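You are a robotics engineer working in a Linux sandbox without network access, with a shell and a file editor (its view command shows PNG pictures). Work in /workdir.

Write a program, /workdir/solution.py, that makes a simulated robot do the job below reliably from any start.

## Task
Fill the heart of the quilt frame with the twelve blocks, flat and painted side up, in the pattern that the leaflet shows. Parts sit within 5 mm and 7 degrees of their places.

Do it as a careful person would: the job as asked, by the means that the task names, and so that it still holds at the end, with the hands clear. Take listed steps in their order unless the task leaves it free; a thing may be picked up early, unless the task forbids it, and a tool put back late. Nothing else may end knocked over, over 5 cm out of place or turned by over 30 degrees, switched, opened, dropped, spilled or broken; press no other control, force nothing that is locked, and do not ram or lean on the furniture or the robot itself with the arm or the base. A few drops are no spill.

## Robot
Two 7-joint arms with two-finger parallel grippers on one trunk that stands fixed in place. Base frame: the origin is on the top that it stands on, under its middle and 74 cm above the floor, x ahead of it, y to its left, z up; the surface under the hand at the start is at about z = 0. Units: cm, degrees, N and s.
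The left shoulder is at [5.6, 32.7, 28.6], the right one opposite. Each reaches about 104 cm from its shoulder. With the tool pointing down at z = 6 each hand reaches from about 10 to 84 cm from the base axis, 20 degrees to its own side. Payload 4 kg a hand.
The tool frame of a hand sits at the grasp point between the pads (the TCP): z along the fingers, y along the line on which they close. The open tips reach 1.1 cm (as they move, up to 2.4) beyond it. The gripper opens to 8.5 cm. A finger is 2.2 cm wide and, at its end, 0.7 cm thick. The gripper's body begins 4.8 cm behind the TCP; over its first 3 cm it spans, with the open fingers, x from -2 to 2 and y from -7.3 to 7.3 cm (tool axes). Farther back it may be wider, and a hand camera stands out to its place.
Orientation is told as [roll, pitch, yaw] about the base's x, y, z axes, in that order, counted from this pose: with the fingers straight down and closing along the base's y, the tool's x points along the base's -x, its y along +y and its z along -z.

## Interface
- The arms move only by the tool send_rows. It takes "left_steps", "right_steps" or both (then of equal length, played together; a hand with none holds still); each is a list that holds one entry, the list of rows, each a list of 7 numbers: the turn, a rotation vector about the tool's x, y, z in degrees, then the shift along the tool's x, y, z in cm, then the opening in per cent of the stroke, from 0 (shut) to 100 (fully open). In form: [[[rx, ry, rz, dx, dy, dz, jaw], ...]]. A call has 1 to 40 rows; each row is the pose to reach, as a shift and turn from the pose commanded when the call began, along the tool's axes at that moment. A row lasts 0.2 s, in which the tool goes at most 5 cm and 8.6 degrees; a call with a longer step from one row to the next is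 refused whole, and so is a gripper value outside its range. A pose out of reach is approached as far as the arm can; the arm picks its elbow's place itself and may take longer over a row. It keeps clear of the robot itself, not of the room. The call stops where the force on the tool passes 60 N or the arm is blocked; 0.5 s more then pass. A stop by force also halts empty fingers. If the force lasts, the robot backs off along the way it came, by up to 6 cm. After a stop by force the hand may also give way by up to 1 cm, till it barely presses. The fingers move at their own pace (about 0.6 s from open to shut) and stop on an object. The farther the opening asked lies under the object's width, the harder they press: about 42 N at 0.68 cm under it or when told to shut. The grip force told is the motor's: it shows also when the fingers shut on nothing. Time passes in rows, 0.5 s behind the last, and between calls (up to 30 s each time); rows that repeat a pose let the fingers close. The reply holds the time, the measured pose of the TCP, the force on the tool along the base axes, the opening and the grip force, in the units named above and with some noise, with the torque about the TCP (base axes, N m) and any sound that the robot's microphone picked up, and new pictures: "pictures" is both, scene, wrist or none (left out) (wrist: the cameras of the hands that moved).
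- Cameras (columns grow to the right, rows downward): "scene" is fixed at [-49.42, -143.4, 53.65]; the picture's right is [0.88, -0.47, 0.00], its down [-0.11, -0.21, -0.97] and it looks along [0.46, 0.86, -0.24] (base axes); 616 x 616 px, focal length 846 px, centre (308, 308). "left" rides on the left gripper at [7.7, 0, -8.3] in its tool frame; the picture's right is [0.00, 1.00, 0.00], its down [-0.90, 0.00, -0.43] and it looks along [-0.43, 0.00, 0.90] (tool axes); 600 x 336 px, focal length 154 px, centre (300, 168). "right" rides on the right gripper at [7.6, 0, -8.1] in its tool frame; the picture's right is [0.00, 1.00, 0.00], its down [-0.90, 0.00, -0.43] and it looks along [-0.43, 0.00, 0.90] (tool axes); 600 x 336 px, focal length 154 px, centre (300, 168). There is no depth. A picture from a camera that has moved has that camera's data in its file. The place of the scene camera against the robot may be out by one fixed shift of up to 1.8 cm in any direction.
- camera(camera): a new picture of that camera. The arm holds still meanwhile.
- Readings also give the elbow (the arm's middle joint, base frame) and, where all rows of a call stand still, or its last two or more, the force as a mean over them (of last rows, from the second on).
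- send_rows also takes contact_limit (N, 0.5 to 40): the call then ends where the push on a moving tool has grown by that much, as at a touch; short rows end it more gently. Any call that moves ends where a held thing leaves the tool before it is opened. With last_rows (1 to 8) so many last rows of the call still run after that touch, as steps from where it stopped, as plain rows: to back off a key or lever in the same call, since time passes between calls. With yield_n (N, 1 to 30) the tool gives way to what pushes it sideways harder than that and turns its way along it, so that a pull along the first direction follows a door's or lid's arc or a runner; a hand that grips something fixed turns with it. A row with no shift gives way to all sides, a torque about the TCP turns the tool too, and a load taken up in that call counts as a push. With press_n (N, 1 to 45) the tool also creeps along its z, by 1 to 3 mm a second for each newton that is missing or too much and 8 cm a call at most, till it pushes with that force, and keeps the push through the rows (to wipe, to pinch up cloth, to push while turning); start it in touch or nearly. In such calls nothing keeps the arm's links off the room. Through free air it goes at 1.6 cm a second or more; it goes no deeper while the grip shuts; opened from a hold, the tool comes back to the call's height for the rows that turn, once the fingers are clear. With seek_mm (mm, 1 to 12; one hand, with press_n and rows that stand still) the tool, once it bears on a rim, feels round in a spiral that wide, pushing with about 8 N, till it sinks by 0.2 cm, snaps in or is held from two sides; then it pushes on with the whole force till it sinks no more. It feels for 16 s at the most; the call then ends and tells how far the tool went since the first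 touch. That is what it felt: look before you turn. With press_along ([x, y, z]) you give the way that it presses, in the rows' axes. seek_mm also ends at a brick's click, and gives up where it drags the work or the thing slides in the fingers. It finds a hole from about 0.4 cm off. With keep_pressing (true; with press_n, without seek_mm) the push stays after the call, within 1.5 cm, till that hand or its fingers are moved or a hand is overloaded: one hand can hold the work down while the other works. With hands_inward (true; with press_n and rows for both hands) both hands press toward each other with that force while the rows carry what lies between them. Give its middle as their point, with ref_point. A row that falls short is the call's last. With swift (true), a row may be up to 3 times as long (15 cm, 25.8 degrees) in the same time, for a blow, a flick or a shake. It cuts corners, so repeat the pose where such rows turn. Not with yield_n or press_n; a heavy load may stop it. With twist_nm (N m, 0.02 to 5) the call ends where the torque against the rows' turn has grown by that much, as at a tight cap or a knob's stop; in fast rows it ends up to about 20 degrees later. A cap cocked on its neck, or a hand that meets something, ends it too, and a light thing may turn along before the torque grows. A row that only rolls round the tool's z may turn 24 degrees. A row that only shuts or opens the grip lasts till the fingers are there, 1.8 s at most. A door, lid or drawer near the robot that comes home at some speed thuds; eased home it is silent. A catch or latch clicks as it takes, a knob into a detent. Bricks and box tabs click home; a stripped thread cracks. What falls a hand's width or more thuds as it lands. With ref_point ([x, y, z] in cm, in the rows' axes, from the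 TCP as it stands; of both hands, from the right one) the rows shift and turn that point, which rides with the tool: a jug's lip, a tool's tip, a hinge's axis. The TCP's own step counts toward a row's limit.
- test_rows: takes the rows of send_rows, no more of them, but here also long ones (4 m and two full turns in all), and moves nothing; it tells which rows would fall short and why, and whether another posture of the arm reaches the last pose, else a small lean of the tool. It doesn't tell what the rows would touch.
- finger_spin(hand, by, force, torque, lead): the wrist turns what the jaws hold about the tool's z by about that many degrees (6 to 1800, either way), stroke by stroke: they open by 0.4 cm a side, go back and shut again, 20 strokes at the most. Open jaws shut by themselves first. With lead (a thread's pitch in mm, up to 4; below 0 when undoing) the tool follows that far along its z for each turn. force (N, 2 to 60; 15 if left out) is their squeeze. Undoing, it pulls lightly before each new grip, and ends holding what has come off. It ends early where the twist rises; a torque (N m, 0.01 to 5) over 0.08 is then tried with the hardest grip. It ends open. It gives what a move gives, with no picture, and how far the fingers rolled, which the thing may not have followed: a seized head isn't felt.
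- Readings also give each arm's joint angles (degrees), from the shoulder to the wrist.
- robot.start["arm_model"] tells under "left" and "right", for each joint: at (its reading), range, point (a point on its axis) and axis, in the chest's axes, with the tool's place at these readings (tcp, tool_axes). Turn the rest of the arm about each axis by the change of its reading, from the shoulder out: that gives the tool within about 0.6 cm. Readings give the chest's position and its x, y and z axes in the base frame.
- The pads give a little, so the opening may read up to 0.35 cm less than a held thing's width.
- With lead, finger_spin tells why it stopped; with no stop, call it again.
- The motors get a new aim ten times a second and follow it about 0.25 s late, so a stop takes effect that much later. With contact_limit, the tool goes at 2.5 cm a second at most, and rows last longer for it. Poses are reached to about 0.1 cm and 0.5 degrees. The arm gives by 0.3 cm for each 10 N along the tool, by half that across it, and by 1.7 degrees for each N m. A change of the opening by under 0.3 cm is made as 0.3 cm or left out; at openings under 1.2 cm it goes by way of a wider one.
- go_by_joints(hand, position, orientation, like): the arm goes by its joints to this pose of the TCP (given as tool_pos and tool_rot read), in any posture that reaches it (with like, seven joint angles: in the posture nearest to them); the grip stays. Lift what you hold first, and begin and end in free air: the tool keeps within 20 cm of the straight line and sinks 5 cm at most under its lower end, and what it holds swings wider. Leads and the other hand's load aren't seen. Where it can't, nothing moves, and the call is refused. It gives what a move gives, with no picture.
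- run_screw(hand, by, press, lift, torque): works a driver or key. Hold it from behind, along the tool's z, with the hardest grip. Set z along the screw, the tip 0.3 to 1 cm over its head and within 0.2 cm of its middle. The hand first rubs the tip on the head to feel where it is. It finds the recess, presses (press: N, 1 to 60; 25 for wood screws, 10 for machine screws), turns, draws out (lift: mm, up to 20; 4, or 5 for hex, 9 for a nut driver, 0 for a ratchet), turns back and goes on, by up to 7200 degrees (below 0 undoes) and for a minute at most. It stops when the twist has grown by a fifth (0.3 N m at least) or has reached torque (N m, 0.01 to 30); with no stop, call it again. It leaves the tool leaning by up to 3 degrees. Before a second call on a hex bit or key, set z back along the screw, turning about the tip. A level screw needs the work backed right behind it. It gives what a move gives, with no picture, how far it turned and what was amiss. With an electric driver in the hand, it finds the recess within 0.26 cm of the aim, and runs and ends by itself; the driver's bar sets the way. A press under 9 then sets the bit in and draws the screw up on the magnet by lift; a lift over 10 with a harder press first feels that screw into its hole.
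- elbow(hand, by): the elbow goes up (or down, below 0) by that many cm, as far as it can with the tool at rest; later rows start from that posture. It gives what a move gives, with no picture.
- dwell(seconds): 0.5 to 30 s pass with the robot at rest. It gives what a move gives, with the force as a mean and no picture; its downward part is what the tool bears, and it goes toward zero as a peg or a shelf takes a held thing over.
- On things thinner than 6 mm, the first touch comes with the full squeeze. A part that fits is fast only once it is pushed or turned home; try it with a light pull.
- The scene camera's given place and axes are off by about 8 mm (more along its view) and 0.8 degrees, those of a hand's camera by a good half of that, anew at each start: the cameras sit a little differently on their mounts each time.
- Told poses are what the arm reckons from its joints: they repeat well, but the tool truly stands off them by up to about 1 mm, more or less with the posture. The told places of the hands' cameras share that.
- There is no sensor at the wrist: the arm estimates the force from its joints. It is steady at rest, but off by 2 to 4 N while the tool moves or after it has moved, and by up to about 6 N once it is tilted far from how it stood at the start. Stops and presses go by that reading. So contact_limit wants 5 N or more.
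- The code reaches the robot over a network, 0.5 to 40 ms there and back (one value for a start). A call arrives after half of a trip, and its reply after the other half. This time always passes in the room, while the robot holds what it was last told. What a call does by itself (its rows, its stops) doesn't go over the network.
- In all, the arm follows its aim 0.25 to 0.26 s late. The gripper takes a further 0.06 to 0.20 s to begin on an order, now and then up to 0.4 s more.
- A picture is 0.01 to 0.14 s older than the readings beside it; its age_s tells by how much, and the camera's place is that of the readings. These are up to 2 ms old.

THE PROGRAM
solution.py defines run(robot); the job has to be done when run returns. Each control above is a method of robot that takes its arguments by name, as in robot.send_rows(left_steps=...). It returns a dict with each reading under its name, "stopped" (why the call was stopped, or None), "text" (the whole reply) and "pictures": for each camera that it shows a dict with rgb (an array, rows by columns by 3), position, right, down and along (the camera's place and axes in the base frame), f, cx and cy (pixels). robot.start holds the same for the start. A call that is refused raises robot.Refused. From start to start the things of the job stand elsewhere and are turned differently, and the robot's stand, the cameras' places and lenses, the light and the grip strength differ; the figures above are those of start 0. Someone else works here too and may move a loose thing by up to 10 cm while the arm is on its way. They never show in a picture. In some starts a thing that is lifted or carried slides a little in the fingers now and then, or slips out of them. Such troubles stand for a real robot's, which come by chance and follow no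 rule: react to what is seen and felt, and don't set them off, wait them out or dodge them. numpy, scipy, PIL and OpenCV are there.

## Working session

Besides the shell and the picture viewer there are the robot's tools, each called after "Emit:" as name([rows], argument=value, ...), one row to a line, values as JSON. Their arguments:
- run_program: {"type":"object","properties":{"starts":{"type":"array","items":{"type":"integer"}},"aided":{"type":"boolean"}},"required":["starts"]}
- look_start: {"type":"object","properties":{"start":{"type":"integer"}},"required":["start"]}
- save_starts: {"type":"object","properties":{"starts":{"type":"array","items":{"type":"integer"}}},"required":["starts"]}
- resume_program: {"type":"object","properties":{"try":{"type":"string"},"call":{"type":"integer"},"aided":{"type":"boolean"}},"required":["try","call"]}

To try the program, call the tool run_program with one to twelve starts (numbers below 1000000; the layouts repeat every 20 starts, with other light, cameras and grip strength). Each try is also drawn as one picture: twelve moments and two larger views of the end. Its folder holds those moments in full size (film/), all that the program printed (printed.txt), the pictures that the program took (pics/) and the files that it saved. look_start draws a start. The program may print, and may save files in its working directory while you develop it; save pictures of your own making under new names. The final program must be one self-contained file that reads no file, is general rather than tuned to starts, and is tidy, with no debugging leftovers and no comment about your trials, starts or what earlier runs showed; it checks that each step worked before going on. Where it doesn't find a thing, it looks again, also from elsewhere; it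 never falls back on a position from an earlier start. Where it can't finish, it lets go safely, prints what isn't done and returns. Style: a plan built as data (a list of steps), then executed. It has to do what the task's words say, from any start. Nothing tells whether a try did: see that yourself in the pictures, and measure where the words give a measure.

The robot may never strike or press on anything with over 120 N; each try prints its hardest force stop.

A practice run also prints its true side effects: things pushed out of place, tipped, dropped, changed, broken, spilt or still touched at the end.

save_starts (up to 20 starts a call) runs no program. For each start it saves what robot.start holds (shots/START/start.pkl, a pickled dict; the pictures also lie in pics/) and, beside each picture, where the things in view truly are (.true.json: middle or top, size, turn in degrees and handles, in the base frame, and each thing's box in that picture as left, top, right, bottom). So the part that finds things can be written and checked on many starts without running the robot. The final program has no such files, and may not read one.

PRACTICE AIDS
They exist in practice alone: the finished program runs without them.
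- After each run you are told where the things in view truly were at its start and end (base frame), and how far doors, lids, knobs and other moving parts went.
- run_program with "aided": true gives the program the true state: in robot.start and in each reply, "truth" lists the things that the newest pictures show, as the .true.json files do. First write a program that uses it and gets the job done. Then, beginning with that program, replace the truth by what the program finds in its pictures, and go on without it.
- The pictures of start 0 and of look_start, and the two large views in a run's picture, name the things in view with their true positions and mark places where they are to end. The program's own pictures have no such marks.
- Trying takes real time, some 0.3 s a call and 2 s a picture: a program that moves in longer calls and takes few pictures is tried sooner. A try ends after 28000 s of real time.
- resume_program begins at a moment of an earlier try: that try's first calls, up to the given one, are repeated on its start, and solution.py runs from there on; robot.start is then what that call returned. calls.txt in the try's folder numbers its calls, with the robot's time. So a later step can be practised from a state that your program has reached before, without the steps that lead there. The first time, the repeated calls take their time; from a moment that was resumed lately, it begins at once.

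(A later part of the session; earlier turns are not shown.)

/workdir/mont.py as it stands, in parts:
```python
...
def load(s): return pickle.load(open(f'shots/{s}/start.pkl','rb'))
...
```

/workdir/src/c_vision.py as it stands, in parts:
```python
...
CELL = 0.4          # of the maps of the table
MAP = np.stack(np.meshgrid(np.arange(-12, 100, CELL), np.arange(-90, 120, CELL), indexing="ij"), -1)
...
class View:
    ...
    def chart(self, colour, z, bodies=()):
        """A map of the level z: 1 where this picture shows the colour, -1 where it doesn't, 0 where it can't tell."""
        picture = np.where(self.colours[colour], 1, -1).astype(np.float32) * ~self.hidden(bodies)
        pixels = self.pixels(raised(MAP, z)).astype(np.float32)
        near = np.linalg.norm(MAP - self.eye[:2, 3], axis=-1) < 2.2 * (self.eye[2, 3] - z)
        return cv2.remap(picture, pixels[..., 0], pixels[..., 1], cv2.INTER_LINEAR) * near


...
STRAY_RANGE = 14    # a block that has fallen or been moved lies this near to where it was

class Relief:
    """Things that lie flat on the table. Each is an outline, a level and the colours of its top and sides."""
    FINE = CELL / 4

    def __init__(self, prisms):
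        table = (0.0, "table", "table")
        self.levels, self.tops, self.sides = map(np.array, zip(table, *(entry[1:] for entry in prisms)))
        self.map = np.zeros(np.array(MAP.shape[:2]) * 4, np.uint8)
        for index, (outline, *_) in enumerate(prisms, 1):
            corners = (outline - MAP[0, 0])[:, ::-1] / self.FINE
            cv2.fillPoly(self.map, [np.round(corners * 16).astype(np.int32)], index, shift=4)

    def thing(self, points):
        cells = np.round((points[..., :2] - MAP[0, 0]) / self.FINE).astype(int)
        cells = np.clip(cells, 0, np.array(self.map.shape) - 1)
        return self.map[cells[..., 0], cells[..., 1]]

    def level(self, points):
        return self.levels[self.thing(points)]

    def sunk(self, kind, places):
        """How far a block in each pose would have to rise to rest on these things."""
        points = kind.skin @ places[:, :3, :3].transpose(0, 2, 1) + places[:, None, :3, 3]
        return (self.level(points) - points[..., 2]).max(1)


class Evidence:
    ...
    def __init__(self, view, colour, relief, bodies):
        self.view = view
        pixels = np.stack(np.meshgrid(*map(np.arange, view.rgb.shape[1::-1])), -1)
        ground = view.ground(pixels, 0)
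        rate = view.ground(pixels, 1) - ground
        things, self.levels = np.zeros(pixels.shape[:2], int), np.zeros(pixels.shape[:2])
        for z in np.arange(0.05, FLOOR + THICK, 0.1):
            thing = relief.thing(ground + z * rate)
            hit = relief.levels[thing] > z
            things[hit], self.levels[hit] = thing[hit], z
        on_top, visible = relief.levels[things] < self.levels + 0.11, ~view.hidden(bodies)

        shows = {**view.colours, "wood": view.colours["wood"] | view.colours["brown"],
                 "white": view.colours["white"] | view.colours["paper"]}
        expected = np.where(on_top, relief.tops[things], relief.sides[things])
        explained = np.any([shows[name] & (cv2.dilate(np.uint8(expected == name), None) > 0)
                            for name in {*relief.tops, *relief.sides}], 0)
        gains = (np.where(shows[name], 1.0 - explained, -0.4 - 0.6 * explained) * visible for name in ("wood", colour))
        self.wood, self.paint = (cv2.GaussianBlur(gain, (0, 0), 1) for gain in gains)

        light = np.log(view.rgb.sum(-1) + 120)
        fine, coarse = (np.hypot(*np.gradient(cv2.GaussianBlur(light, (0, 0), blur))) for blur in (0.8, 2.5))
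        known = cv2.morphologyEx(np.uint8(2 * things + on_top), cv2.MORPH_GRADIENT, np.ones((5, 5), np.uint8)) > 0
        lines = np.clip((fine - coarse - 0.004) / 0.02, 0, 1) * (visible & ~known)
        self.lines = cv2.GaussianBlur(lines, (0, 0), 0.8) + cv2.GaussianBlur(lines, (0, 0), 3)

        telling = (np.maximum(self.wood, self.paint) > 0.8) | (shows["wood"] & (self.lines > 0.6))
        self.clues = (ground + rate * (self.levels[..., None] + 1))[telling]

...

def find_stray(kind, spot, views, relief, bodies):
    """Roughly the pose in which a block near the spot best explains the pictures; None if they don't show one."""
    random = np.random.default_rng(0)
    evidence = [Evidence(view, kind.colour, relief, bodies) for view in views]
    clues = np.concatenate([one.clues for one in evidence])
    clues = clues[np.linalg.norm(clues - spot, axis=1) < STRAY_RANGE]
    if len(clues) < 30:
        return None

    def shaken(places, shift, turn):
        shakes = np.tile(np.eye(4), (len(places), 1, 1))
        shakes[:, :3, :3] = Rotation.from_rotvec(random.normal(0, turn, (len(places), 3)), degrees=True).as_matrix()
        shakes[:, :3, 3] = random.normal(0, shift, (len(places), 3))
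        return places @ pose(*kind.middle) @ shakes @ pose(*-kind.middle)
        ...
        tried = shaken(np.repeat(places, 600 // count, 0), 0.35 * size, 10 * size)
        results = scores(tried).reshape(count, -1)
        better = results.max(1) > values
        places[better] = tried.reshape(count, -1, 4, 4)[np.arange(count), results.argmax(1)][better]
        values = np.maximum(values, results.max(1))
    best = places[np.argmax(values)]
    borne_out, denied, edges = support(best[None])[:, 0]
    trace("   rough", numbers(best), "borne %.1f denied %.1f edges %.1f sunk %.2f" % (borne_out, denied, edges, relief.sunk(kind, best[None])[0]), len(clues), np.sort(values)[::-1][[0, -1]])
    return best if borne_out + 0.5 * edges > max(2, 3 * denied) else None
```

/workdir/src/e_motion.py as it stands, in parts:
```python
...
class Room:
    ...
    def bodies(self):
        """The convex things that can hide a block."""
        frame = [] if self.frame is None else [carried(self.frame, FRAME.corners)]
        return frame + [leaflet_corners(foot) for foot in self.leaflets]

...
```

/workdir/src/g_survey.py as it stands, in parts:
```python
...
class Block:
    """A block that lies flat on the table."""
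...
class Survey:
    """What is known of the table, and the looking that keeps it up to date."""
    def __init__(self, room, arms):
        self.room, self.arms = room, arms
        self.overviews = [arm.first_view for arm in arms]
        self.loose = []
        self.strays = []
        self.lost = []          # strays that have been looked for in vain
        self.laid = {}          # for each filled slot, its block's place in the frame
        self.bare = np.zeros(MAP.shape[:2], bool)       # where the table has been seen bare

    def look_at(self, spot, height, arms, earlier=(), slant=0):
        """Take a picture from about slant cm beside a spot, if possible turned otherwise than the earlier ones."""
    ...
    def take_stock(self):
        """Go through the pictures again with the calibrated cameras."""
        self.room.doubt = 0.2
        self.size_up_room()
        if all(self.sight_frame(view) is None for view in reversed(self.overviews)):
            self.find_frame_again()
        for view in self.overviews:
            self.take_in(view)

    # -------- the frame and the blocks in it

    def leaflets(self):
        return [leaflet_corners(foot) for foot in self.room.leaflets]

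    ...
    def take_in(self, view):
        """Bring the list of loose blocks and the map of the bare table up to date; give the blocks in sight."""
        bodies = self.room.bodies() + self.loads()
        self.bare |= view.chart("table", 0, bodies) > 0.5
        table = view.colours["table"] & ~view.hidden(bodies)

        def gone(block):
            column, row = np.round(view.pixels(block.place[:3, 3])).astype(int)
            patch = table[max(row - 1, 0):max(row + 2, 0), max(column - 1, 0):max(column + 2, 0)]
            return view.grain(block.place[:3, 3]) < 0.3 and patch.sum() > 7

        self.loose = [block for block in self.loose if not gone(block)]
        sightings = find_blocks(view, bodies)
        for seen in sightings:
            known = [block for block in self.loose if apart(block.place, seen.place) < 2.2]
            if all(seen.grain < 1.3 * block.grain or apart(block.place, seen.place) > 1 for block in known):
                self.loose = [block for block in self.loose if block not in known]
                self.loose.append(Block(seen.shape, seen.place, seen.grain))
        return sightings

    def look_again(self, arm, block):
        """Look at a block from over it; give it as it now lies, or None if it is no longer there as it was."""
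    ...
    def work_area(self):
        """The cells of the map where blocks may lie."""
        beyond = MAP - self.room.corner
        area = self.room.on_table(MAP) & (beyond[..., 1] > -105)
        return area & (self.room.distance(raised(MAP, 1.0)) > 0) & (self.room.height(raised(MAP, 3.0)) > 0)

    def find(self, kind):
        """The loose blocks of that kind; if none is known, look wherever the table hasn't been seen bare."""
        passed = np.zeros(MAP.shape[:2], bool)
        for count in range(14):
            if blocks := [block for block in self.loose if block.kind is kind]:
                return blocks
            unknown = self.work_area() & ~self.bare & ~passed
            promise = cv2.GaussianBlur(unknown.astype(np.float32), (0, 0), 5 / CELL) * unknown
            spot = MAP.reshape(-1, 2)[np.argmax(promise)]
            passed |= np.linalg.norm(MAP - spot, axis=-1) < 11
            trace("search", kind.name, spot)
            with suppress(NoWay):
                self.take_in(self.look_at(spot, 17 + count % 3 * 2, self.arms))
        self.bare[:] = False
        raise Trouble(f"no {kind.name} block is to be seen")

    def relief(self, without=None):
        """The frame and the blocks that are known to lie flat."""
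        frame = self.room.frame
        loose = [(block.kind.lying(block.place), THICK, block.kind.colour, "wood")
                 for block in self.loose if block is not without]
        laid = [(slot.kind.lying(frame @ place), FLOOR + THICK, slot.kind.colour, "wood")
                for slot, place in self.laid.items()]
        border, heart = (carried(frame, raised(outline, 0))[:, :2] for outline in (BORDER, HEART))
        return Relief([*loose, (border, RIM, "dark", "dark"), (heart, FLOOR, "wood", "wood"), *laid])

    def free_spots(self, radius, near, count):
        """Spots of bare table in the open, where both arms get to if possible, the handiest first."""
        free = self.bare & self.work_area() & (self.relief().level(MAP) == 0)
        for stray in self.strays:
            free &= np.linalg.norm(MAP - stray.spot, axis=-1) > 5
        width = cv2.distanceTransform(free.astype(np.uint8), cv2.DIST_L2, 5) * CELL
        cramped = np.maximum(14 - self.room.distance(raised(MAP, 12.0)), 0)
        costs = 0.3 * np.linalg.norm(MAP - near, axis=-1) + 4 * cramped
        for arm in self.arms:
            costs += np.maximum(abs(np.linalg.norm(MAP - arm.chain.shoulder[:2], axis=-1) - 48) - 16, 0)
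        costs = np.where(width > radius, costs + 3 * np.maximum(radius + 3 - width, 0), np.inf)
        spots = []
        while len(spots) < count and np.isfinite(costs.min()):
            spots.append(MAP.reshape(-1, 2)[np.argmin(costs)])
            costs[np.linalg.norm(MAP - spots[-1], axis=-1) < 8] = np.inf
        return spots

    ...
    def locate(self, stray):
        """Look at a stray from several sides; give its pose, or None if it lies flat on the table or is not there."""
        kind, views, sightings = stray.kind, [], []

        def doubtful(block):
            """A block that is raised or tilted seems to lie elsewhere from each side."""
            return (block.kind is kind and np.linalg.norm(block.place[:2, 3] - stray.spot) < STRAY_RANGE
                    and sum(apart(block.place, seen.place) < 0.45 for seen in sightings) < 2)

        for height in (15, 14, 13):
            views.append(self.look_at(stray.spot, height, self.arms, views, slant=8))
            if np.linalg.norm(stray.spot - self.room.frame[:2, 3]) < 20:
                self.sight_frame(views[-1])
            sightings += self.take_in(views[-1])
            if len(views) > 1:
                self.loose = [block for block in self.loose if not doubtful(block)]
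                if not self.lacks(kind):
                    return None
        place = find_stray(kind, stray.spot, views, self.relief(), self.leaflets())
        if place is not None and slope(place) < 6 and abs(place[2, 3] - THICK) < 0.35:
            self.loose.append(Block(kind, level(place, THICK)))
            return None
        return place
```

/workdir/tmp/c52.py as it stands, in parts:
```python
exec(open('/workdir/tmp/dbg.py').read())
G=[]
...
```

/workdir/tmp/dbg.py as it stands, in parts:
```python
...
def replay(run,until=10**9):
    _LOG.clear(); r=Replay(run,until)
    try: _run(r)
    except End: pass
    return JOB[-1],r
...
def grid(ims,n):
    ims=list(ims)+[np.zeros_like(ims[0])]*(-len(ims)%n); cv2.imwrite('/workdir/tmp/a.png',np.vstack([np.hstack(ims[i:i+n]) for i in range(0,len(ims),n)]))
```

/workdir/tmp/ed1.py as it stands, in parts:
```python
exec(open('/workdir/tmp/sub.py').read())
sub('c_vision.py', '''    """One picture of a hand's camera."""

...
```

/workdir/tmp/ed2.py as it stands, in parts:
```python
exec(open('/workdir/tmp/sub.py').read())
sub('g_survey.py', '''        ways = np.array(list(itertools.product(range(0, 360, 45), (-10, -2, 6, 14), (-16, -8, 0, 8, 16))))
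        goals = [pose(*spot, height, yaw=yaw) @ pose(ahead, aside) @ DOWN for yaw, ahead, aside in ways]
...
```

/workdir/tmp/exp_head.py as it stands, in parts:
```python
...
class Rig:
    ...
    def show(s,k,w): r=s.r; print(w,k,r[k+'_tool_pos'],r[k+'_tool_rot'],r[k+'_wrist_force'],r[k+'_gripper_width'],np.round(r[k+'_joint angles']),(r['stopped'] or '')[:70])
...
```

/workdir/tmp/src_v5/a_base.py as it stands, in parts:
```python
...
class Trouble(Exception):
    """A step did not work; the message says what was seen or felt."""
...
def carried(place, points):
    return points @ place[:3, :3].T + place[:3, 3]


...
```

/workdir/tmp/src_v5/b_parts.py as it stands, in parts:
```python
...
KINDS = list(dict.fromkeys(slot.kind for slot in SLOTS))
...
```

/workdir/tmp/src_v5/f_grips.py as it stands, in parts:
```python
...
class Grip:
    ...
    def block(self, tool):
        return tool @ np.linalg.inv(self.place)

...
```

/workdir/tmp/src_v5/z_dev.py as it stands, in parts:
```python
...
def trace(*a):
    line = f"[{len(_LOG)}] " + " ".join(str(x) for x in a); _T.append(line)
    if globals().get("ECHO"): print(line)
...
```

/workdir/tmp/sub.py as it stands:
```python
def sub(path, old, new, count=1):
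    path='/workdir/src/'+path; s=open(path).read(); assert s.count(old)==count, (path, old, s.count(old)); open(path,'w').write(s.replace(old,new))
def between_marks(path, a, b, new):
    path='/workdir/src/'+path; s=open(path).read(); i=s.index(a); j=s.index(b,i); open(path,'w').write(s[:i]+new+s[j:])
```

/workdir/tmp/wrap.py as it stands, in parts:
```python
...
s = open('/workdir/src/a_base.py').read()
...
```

```bash
cd /workdir && sed -n 16,200p runs/027_start50/trace.txt | grep -vE "POSTURE|frame" | sed -E 's/ +/ /g' | cut -c1-150
```

```text
[17] calibrated left [ 0.09 0.39 -0.21 -0.5 -0.16 0.32] [0.01 0.02 0.01 0.03 0.03 0.07] [(True, 3)] 11
[17] calibrated left [ 0.09 0.39 -0.21 -0.5 -0.16 0.32] [0.01 0.02 0.01 0.03 0.03 0.07] [(True, 3)] 11
[17] room [64.6 54.6] [array([34.8, 6.4, 0. ]), array([ 43.6, -67.6, 0. ])] [ 20.43 9.74 -86.65] 0
[17] fetch pink long wedge right lean 0 cost 82 [ 1. 21. 0. 130. 0. 29. -15.] [ 54. 34. -27. 110. 22. 41. 45.]
[22] block pink long wedge [ 36.32 -32.49 165.75] off [-0.07 0.07 0.13] agree 0.97 73 doubt [0.02 0.01 0.14]
[25] STOPPED send_rows stopped in row 11 (right hand): the force on the tool changed by as much as was asked; the commanded pose now lies on the row's
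[25] press 0.03
[25] gauge right -0.03 lean 0 [ 36.4 -32.32]
[28] block pink long wedge [ 36.37 -32.46 165.72] off [-0.04 -0.05 -0.03] agree 0.97 73 doubt [0.02 0.01 0.14]
[31] gripped 3.31 [-0.02 0.03 0.03 0.4 -0.1 0.12]
[32] STOPPED send_rows stopped in row 4 (right hand): the held thing left the tool; the commanded pose is now the measured one
[38] rough [ 36.91 -30.49 1.49 91.57 0.5 156.75] borne 21.4 denied 0.1 edges 26.8 sunk 0.05 4873 [33.99 33.77]
[38] stray pink long wedge [ 36.39 -32.51] [ 36.91 -30.49 1.49 91.57 0.5 156.75]
[38] retrieve right width 1.8 lean 2 to [ 20.4 -28.4 5.63 42.32 0. -90. ] cost 315
[43] gripped 1.79 [ 0.01 0.01 -0.02 0.16 -0.1 0.25]
[47] set down pink long wedge [ 20.43 -28.44 2.28 42.3 -0.1 -90.1 ]
[58] rough [ 18.62 -43.5 -2.12 172.04 -32.34 88.04] borne 7.5 denied 0.4 edges 10.0 sunk 5.66 1761 [9.1 5.78]
[58] stray pink long wedge [ 20.43 -28.44] [ 18.62 -43.5 -2.12 172.04 -32.34 88.04]
[60] slide left [ 18.31 -43.95 -0.32] [0. 0. 0.] [4. 0. 0.] lean 12 [ 78. 76. -15. 14. 13. 79. 8.]
[62] STOPPED send_rows stopped in row 12 (left hand): the force on the tool changed by as much as was asked; the commanded pose now lies on the row's 
[62] press 0.30
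[64] slid [ 3.85 -0.14 0.31]
[75] rough [ 26.46 -59.57 4.39 -1.75 28.86 92.07] borne 30.1 denied 0.5 edges 9.9 sunk 0.17 5541 [32.95 32.29]
[75] stray pink long wedge [ 18.31 -43.95] [ 26.46 -59.57 4.39 -1.75 28.86 92.07]
[75] retrieve right width 3.2741125496954284 lean 2 to [ 37.6 -29.2 5. 0. 0. 90. ] cost 25
[80] gripped 2.27 [ 0.01 -0. 0.01 -0.17 -0.13 0.24]
[88] rough [ 29.64 -58.52 1.69 0.65 0.06 -48.29] borne 30.4 denied 1.1 edges 9.5 sunk 0.13 56869 [34.02 33.23]
[88] stray pink long wedge [ 26.46 -59.57] None
[88] fetch pink long wedge right lean 0 cost 88 [-24. 27. 32. 123. -24. 36. 24.] [ 72. 30. 0. 111. 0. 38. -114.]
[90] block pink long wedge [ 29.95 -58.78 -54.37] off [ 0.4 0.07 -6.08] agree 0.25 73 doubt [0.05 0.02 0.42]
[96] rough [ 26.42 -61.21 2.24 7.21 3.29 90.65] borne 30.3 denied 1.6 edges 13.2 sunk 0.09 47785 [34.68 33.14]
[96] stray pink long wedge [ 29.64 -58.52] [ 26.42 -61.21 2.24 7.21 3.29 90.65]
[96] retrieve right width 3.2741125496954284 lean 8 to [ 37.6 -29.2 5. 0. 0. 135. ] cost 81
[99] STOPPED send_rows stopped in row 5 (right hand): the force on the tool changed by as much as was asked; the commanded pose now lies on the row's 
[99] gripped 4.72 [-0.01 0.08 -0.76 -0.52 0.06 -0.26]
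[107] rough [ 34.42 -63.48 1.96 10.95 -0.5 -89.34] borne 30.0 denied 1.0 edges 15.3 sunk 0.14 64091 [36.36 33.38]
[107] stray pink long wedge [ 26.42 -61.21] [ 34.42 -63.48 1.96 10.95 -0.5 -89.34]
[107] retrieve right width 3.2741125496954284 lean 11 to [ 37.6 -29.2 5. 0. 0. -45. ] cost 127
[110] STOPPED send_rows stopped in row 4 (right hand): the force on the tool changed by as much as was asked; the commanded pose now lies on the row's
[110] gripped 4.68 [ 0.03 -0.03 -1.19 -0.06 -0.18 0.09]
[118] rough [ 26.4 -62.36 2. 13.8 -0.3 89.57] borne 30.4 denied 1.4 edges 12.9 sunk 0.14 47788 [35.12 34.14]
[118] stray pink long wedge [ 34.42 -63.48] [ 26.4 -62.36 2. 13.8 -0.3 89.57]
[118] retrieve right width 3.2741125496954284 lean 14 to [ 37.6 -29.2 5. 0. 0. 90. ] cost 141
[121] STOPPED send_rows stopped in row 5 (right hand): the force on the tool changed by as much as was asked; the commanded pose now lies on the row's
[121] gripped 4.68 [-0.01 -0.04 -1.29 0.4 0.13 -0.1 ]
[129] rough [ 29.87 -63.24 1.74 2.43 -0.41 -90.2 ] borne 30.1 denied 1.4 edges 13.0 sunk 0.17 71373 [35.15 34.39]
[129] stray pink long wedge [ 26.4 -62.36] None
[129] fetch pink long wedge right lean 10 cost 108 [-23. 27. 32. 124. -18. 26. -24.] [ 79. 33. 0. 106. 12. 46. -129.]
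[131] block pink long wedge [ 29.86 -62.13 -90.23] off [-1.1 -0.01 -0.03] agree 0.48 71 doubt [0.04 0.01 0.16]
[137] rough [ 34.39 -63.51 1.72 -0.17 0.37 -89.81] borne 30.3 denied 1.1 edges 17.8 sunk 0.12 64848 [38.12 34.64]
[137] stray pink long wedge [ 29.87 -63.24] None
[137] fetch pink long wedge right lean 10 cost 108 [-42. 28. -0. 117. 15. 29. -61.] [ 62. 36. -25. 106. 30. 51. -146.]
[139] block pink long wedge [ 34.55 -63.6 -90.36] off [ 0.09 0.16 -0.55] agree 0.56 72 doubt [0.04 0.01 0.15]
[145] rough [ 34.51 -69.36 1.75 -1.49 -1.1 -89.53] borne 30.1 denied 1.7 edges 16.2 sunk 0.15 47693 [36.54 34.2 ]
[145] stray pink long wedge [ 34.39 -63.51] None
[145] fetch pink long wedge right lean 10 cost 108 [-48. 32. -0. 109. 13. 32. -52.] [ 62. 36. -25. 106. 30. 51. -146.]
[147] block pink long wedge [ 34.54 -69.71 -90.15] off [ 0.35 0.03 -0.62] agree 0.60 73 doubt [0.03 0.01 0.15]
[153] rough [ 26.63 -70.85 2.06 9.54 -1.18 89.83] borne 30.3 denied 1.5 edges 13.1 sunk 0.09 47025 [34.96 33.82]
[153] stray pink long wedge [ 34.51 -69.36] [ 26.63 -70.85 2.06 9.54 -1.18 89.83]
[153] retrieve right width 3.2741125496954284 lean 10 to [ 37.6 -29.2 5. 0. 0. 135. ] cost 113
[156] STOPPED send_rows stopped in row 5 (right hand): the force on the tool changed by as much as was asked; the commanded pose now lies on the row's
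[156] gripped 4.68 [-0.01 -0.02 -1.04 0.15 -0.22 -0. ]
[164] rough [ 25.14 -71.96 1.8 -3.83 0.98 -89.77] borne 30.4 denied 1.7 edges 12.2 sunk 0.16 70754 [34.82 33.61]
[164] stray pink long wedge [ 26.63 -70.85] None
[164] fetch pink long wedge right lean 10 cost 112 [-67. 38. 0. 96. -5. 55. 160.] [ 45. 33. -28. 114. 10. 33. 62.]
[166] block pink long wedge [ 25.14 -72.15 -90.01] off [ 0.19 -0. -0.25] agree 0.48 73 doubt [0.06 0.01 0.15]
[172] rough [ 25.16 -70.76 1.82 -1.56 2.02 -90.37] borne 30.1 denied 1.7 edges 12.0 sunk 0.16 68106 [34.31 33.66]
[172] stray pink long wedge [ 25.14 -71.96] None
[172] fetch pink long wedge right lean 10 cost 110 [-60. 28. -0. 117. 12. 27. -41.] [ 62. 36. -25. 106. 30. 51. -146.]
[174] block pink long wedge [ 25.16 -70.31 -90.23] off [-0.45 -0.01 0.14] agree 0.50 72 doubt [0.05 0.01 0.15]
[180] rough [ 25.17 -71.99 1.76 0.29 -0.08 -89.27] borne 30.4 denied 1.7 edges 13.3 sunk 0.06 71963 [35.38 33.75]
[180] stray pink long wedge [ 25.16 -70.76] None
[180] fetch pink long wedge right lean 10 cost 112 [-81. 40. -23. 96. 12. 56. 145.] [ -98. -32. -151. 114. -38. 42. 110.]
[182] block pink long wedge [ 25.13 -72.14 -89.95] off [ 0.15 -0.04 -0.68] agree 0.49 72 doubt [0.07 0.01 0.14]
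[188] rough [ 17.21 -69.87 2.27 15.53 -2.65 89.01] borne 29.5 denied 1.9 edges 17.1 sunk 0.15 68018 [35.39 33.83]
[188] stray pink long wedge [ 25.17 -71.99] [ 17.21 -69.87 2.27 15.53 -2.65 89.01]
[188] retrieve right width 3.2741125496954284 lean 16 to [ 37.6 -29.2 5. 0. 0. 180. ] cost 143
[191] STOPPED send_rows stopped in row 4 (right hand): the force on the tool changed by as much as was asked; the commanded pose now lies on the row's
[191] gripped 4.68 [ 0.04 -0.02 -1.13 -0.24 -0.09 0.24]
[199] rough [ 24.94 -68.91 1.98 11.5 -0.3 -89.86] borne 29.8 denied 1.5 edges 13.9 sunk 0.11 54489 [34.93 33.03]
[199] stray pink long wedge [ 17.21 -69.87] [ 24.94 -68.91 1.98 11.5 -0.3 -89.86]
[199] retrieve right width 3.2741125496954284 lean 12 to [ 37.6 -29.2 5. 0. 0. 180. ] cost 138
[202] STOPPED send_rows stopped in row 4 (right hand): the force on the tool changed by as much as was asked; the commanded pose now lies on the row's
[202] gripped 4.68 [ 0.03 -0.01 -1.17 -0.3 -0.03 -0.16]
[210] rough [ 21.88 -70.79 1.8 1.08 -0.58 90.14] borne 30.4 denied 1.6 edges 13.0 sunk 0.09 77724 [35.36 34.25]
[210] stray pink long wedge [ 24.94 -68.91] None
[210] fetch pink long wedge right lean 10 cost 118 [ -26. 35. 54. 121. -47. 35. -159.] [ 65. 29. -0. 115. -17. 34. -93.]
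[212] block pink long wedge [ 21.79 -71.05 89.89] off [-0.26 0.09 -0.26] agree 0.47 72 doubt [0.05 0.01 0.13]
[218] rough [ 24.94 -69.3 1.94 8.66 0.51 -89.83] borne 30.0 denied 1.2 edges 12.4 sunk 0.12 63108 [34.86 33.38]
[218] stray pink long wedge [ 21.88 -70.79] [ 24.94 -69.3 1.94 8.66 0.51 -89.83]
[218] retrieve right width 3.2741125496954284 lean 9 to [ 37.6 -29.2 5. 0. 0. -135. ] cost 125
[221] STOPPED send_rows stopped in row 4 (right hand): the force on the tool changed by as much as was asked; the commanded pose now lies on the row's
[221] gripped 4.72 [ 0. -0.12 -1.15 0.54 0.17 -0.26]
```

View /workdir/runs/027_start50/film.png

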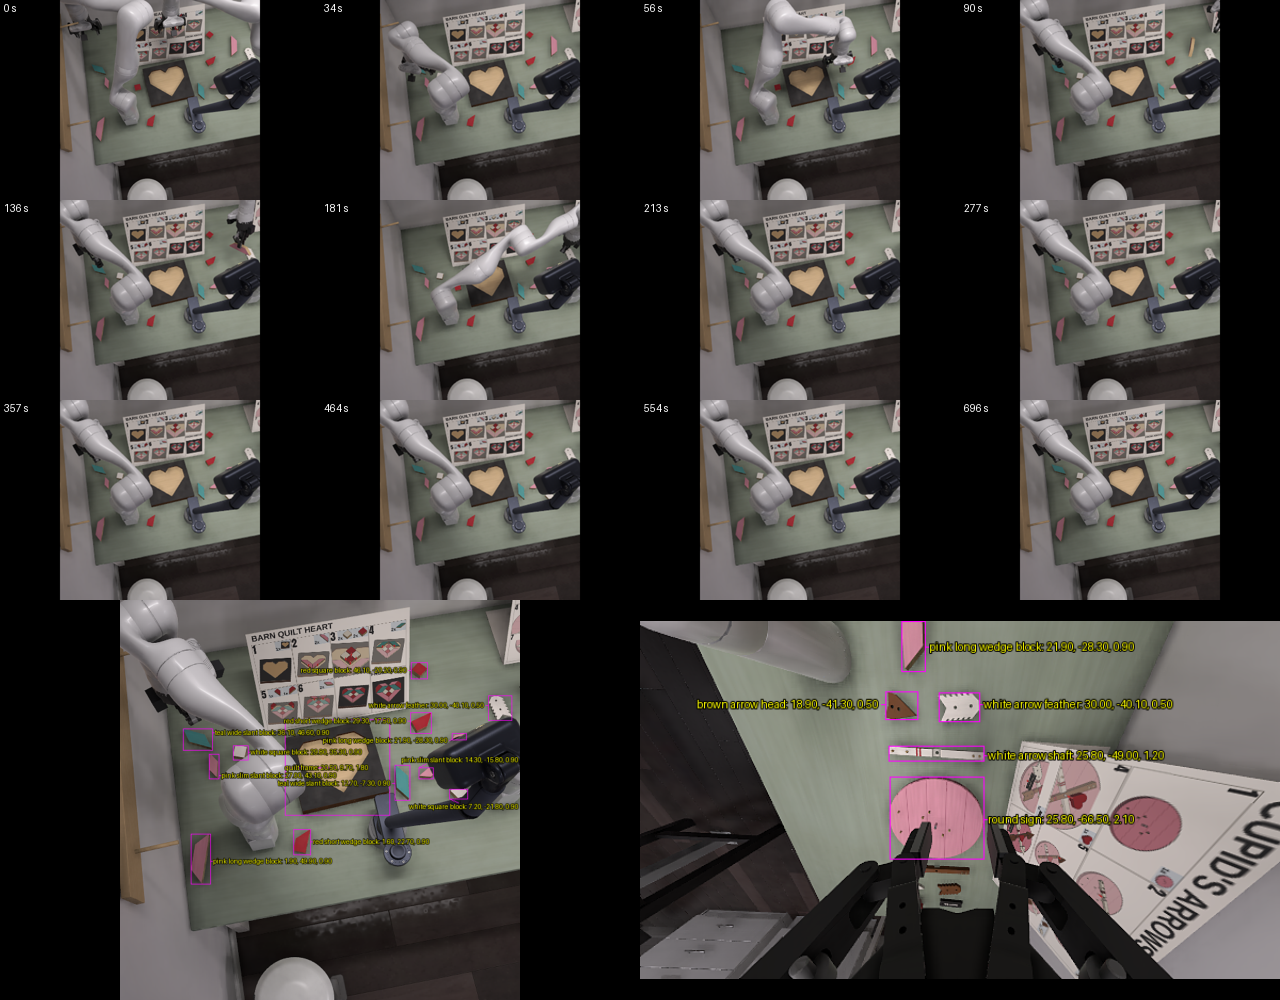

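```bash
cd /workdir && grep -h "rough" runs/0{1[0-9],2[0-6]}_start*/trace.txt 2>/dev/null | sed -E 's/.*borne/borne/' | awk '{print $2,$4,$6,$8}' | sort -k4 -n | awk '{printf "%s/%s/%s s%s; ", $1,$2,$3,$4}'; echo; python3 - <<'EOF'
import glob,json
for d in sorted(glob.glob('/workdir/shots/*'),key=lambda s:int(s.split('/')[-1]))[:20]:
    T={}
    for f in glob.glob(d+'/pics/*.true.json'):
        t=json.load(open(f)); t=t if isinstance(t,list) else t.get('things',t)
        for e in t: T[e['name']+str(e.get('centre') or e.get('middle'))]=e
    g=lambda e:(e.get('centre') or e.get('middle'))
    fe=[g(e) for e in T.values() if 'feather' in e['name']]
    b=[g(e) for e in T.values() if 'block' in e['name']]
    if fe: print(d.split('/')[-1],len(b),'nearest to feather dy',round(min(p[1]-fe[0][1] for p in b),1),end=' | ')
EOF
```

```text
3.9/0.2/6.8 s-0.16; 11.0/1.0/13.5 s-0.15; 14.1/1.2/12.9 s-0.15; 7.7/0.1/13.9 s-0.14; 10.4/0.1/15.8 s-0.13; 14.7/0.1/20.3 s-0.13; 7.8/0.1/13.2 s-0.13; 13.7/1.3/11.6 s-0.11; 17.3/2.3/15.8 s-0.11; 12.6/1.5/6.0 s-0.10; 13.1/0.2/19.9 s-0.09; 7.8/0.1/14.3 s-0.09; 7.9/0.1/15.5 s-0.09; 1.8/0.0/9.9 s-0.08; 12.4/0.1/18.7 s-0.08; 12.9/0.1/19.2 s-0.08; 11.3/0.1/17.3 s-0.07; 14.1/1.4/11.7 s-0.07; 17.8/1.2/13.1 s-0.07; 11.1/0.1/17.7 s-0.06; 13.3/0.2/19.5 s-0.06; 12.4/0.1/18.1 s-0.05; 12.4/0.1/18.8 s-0.05; 20.8/0.2/26.8 s-0.05; 10.4/0.1/16.4 s-0.04; 11.0/0.0/16.9 s-0.04; 12.5/0.1/18.3 s-0.04; 10.9/0.0/13.8 s-0.03; 13.7/0.1/16.0 s-0.02; 17.7/1.8/15.5 s-0.02; 8.8/0.1/12.2 s-0.02; 10.7/0.2/16.6 s-0.01; 11.4/0.1/18.0 s-0.01; 11.6/0.2/17.9 s-0.01; 12.0/0.0/16.5 s-0.01; 29.3/0.2/19.3 s-0.01; 10.1/0.0/0.05 s[10.13; 10.1/0.0/0.10 s[10.14; 10.1/0.0/0.14 s[10.08; 10.1/0.0/0.15 s[10.13; 10.3/0.1/0.15 s[10.13; 11.3/0.1/17.1 s-0.00; 12.4/0.2/18.8 s-0.00; 13.6/0.1/19.3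 s0.00; 20.3/0.0/0.29 s[20.08; 31.7/0.0/0.16 s[31.66; 31.7/0.0/0.18 s[31.66; 10.3/0.2/17.0 s0.01; 12.1/0.1/17.5 s0.01; 3.7/0.0/5.3 s0.01; 31.4/0.1/26.4 s0.01; 11.2/0.1/17.0 s0.02; 11.4/0.1/17.0 s0.02; 12.3/0.2/18.8 s0.02; 3.0/0.0/15.1 s0.02; 11.5/0.1/17.5 s0.03; 12.1/0.0/21.2 s0.03; 12.4/0.1/18.5 s0.04; 13.0/0.1/17.4 s0.04; 6.9/0.1/16.5 s0.04; 10.3/0.3/15.6 s0.05; 10.4/0.1/15.2 s0.05; 10.7/0.2/17.9 s0.05; 11.0/0.0/15.8 s0.05; 11.4/0.2/18.2 s0.05; 10.1/0.0/12.0 s0.06; 21.2/0.2/17.1 s0.06; 29.4/0.4/21.7 s0.06; 30.5/0.1/26.1 s0.06; 11.9/0.0/18.1 s0.07; 12.6/0.2/17.7 s0.07; 13.2/0.0/16.9 s0.07; 18.4/0.5/2.6 s0.07; 10.8/0.1/12.6 s0.08; 17.1/0.0/23.0 s0.08; 11.2/0.1/16.7 s0.09; 11.9/0.0/20.4 s0.09; 16.8/0.0/23.2 s0.09; 8.5/0.0/15.1 s0.09; 9.6/0.1/-2.1 s0.09; 21.1/0.5/23.7 s0.10; 10.1/0.2/7.8 s0.11; 17.5/1.7/15.4 s0.11; 21.3/0.0/22.5 s0.11; 24.9/0.5/20.3 s0.11; 30.5/0.8/27.9 s0.11; 8.0/1.9/6.5 s0.11; 9.7/0.1/15.3 s0.11; 9.7/0.3/8.7 s0.11; 10.0/0.2/12.8 s0.12; 10.2/1.0/11.1 s0.12; 15.2/0.0/13.1 s0.12; 18.5/0.3/12.3 s0.12; 2.9/0.1/5.8 s0.12; 20.4/0.8/26.2 s0.12; 28.6/0.2/27.6 s0.12; 9.7/0.1/-2.3 s0.12; 9.7/0.1/11.8 s0.12; 10.6/0.1/9.3 s0.13; 10.8/0.0/12.5 s0.13; 11.4/0.0/13.0 s0.13; 17.2/0.0/23.4 s0.13; 7.4/0.3/12.3 s0.13; 9.2/0.3/9.9 s0.13; 9.7/0.0/-2.4 s0.13; 0.0/0.0/15.4 s0.14; 11.0/0.3/11.9 s0.14; 11.1/0.0/18.9 s0.14; 11.3/0.0/18.1 s0.14; 16.3/0.3/17.9 s0.14; 17.2/0.0/23.1 s0.14; 17.7/0.4/9.1 s0.14; 3.0/0.1/5.4 s0.14; 9.5/0.1/13.2 s0.14; 9.6/0.0/-2.4 s0.14; 9.6/0.0/14.5 s0.14; 9.6/0.1/15.4 s0.14; 9.7/0.1/16.2 s0.14; 9.8/0.4/10.2 s0.14; 10.0/0.2/12.3 s0.15; 10.1/0.3/8.1 s0.15; 17.7/0.2/15.5 s0.15; 19.9/0.0/21.0 s0.15; 2.8/0.1/4.0 s0.15; 3.6/0.1/6.1 s0.15; 7.8/0.1/11.4 s0.15; 28.5/0.3/24.7 s0.16; 3.6/0.1/4.3 s0.16; 9.5/0.2/10.8 s0.16; 13.3/1.3/12.2 s0.17; 17.5/2.6/16.6 s0.17; 14.1/0.3/17.9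 s0.18; 10.2/0.1/9.8 s0.19; 29.5/0.8/21.3 s0.19; 20.4/0.3/15.8 s0.22; 31.3/0.1/21.3 s0.23; 25.8/0.2/19.8 s0.25; 28.9/0.3/24.0 s0.25; 
5 12 nearest to feather dy 5.7 | 7 12 nearest to feather dy 8.5 | 14 12 nearest to feather dy 15.6 | 
```

```bash
cd /workdir && cat > tmp/ed3.py <<'EOF'
exec(open('/workdir/tmp/sub.py').read())
sub('c_vision.py', '''class Relief:
''', '''def looked_up(chart, points):
    """What a map of the table, of any fineness, holds under the points."""
    cells = np.round((points[..., :2] - MAP[0, 0]) / CELL * len(chart) / len(MAP)).astype(int)
    cells = np.clip(cells, 0, np.array(chart.shape) - 1)
    return chart[cells[..., 0], cells[..., 1]]


class Relief:
''')
between_marks('c_vision.py', '    def thing(self, points):', '    def sunk(self, kind, places):', '''    def level(self, points):
        return self.levels[looked_up(self.map, points)]

''')
sub('c_vision.py', "thing = relief.thing(ground + z * rate)", "thing = looked_up(relief.map, ground + z * rate)")
sub('c_vision.py', '''def find_stray(kind, spot, views, relief, bodies):
    """Roughly the pose in which a block near the spot best explains the pictures; None if they don't show one."""
''', '''def find_stray(kind, spot, views, relief, bodies, clear):
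    """Roughly the pose in which a block near the spot best explains the pictures; None if they don't show one.

    It is sought only where the map says that the table is clear of other things, which may look like a block.
    """
''')
sub('c_vision.py', "clues = clues[np.linalg.norm(clues - spot, axis=1) < STRAY_RANGE]", "clues = clues[(np.linalg.norm(clues - spot, axis=1) < STRAY_RANGE) & looked_up(clear, clues)]")
sub('c_vision.py', '''    return best if borne_out + 0.5 * edges > max(2, 3 * denied) else None''', '''    trace("   clear %.2f" % looked_up(clear, carried(best, kind.skin)).mean())
    possible = abs(relief.sunk(kind, best[None])[0]) < 0.8 and looked_up(clear, carried(best, kind.skin)).mean() > 0.5
    return best if possible and borne_out + 0.5 * edges > max(2, 3 * denied) else None''')
sub('g_survey.py', '''        self.bare = np.zeros(MAP.shape[:2], bool)       # where the table has been seen bare
''', '''        self.clear = np.zeros(MAP.shape[:2], bool)      # where the table has been seen bare, or bearing the job's things
''')
sub('g_survey.py', '''        """Go through the pictures again with the calibrated cameras."""''', '''        """Go through the pictures again with the calibrated cameras, and look for what they don't show."""''')
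sub('g_survey.py', '''        for view in self.overviews:
            self.take_in(view)
''', '''        for view in self.overviews:
            self.take_in(view)
        self.search(~self.clear, lambda: not any(map(self.lacks, KINDS)))
''')
sub('g_survey.py', "the map of the bare table up to date", "the map of the clear table up to date")
sub('g_survey.py', '''        self.bare |= view.chart("table", 0, bodies) > 0.5
''', '')
sub('g_survey.py', '''                self.loose.append(Block(seen.shape, seen.place, seen.grain))
        return sightings
''', '''                self.loose.append(Block(seen.shape, seen.place, seen.grain))
        self.clear |= (view.chart("table", 0, bodies) > 0.5) | (self.relief().level(MAP) > 0)
        return sightings
''')
between_marks('g_survey.py', '    def find(self, kind):', '    def relief(self, without=None):', '''    def search(self, cells, found):
        """Look at those cells of the map, first where most of them are, till something is found; give that."""
        cells = cells & self.work_area()
        for count in range(14):
            if found() or not cells.any():
                break
            promise = cv2.GaussianBlur(cells.astype(np.float32), (0, 0), 5 / CELL) * cells
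            spot = MAP.reshape(-1, 2)[np.argmax(promise)]
            cells &= np.linalg.norm(MAP - spot, axis=-1) > 11
            trace("search", len(self.loose), spot)
            with suppress(NoWay):
                view = self.look_at(spot, 17 + count % 3 * 2, self.arms)
                self.take_in(view)
                cells &= view.chart("table", 0, self.room.bodies()) < 0.5
        return found()

    def find(self, kind):
        """The loose blocks of that kind. If none is known, look at what hasn't been seen yet, and then everywhere."""
        for cells in (~self.clear, True):
            if blocks := self.search(cells, lambda: [block for block in self.loose if block.kind is kind]):
                return blocks
        raise Trouble(f"no {kind.name} block is to be seen")

''')
sub('g_survey.py', "free = self.bare & self.work_area()", "free = self.clear & self.work_area()")
sub('g_survey.py', "self.relief(), self.leaflets())", "self.relief(), self.leaflets(), self.clear)")
EOF
python3 tmp/ed3.py && ./build.sh && python3 tmp/lint.py; grep -n "\.bare\|\.thing(" src/*.py
export OMP_NUM_THREADS=1 OPENBLAS_NUM_THREADS=1; cat > tmp/s50.py <<'EOF'
exec(open('/workdir/tmp/dbg.py').read())
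_search=Survey.search
Survey.search=lambda s,c,f:f()
job,r=replay((27,50),60)
print('\n'.join(l[:200] for l in _T if 'rough' in l or 'clear' in l or 'stray' in l))
s=job.survey
cv2.imwrite('/workdir/tmp/a.png',cv2.resize((s.clear*160+s.work_area()*60).astype(np.uint8)[::-1,::-1],None,fx=2,fy=2,interpolation=0))
EOF
python3 tmp/s50.py
```

```text
unused arg edges eye
Setback: the pink long wedge block has left the fingers.
[38]    rough [ 36.93 -30.5    1.49  91.71   0.08 156.83] borne 21.3 denied 0.1 edges 27.1 sunk 0.01 4852 [34.13 32.07]
[38]    clear 0.99
[38] stray pink long wedge [ 36.39 -32.51] [ 36.93 -30.5    1.49  91.71   0.08 156.83]
[58]    rough [ 19.4  -43.72  -2.19 161.68 -31.97  95.84] borne 7.5 denied 0.6 edges 11.3 sunk 5.92 881 [9.53 1.94]
[58]    clear 0.68
[58] stray pink long wedge [ 20.43 -28.44] None
```

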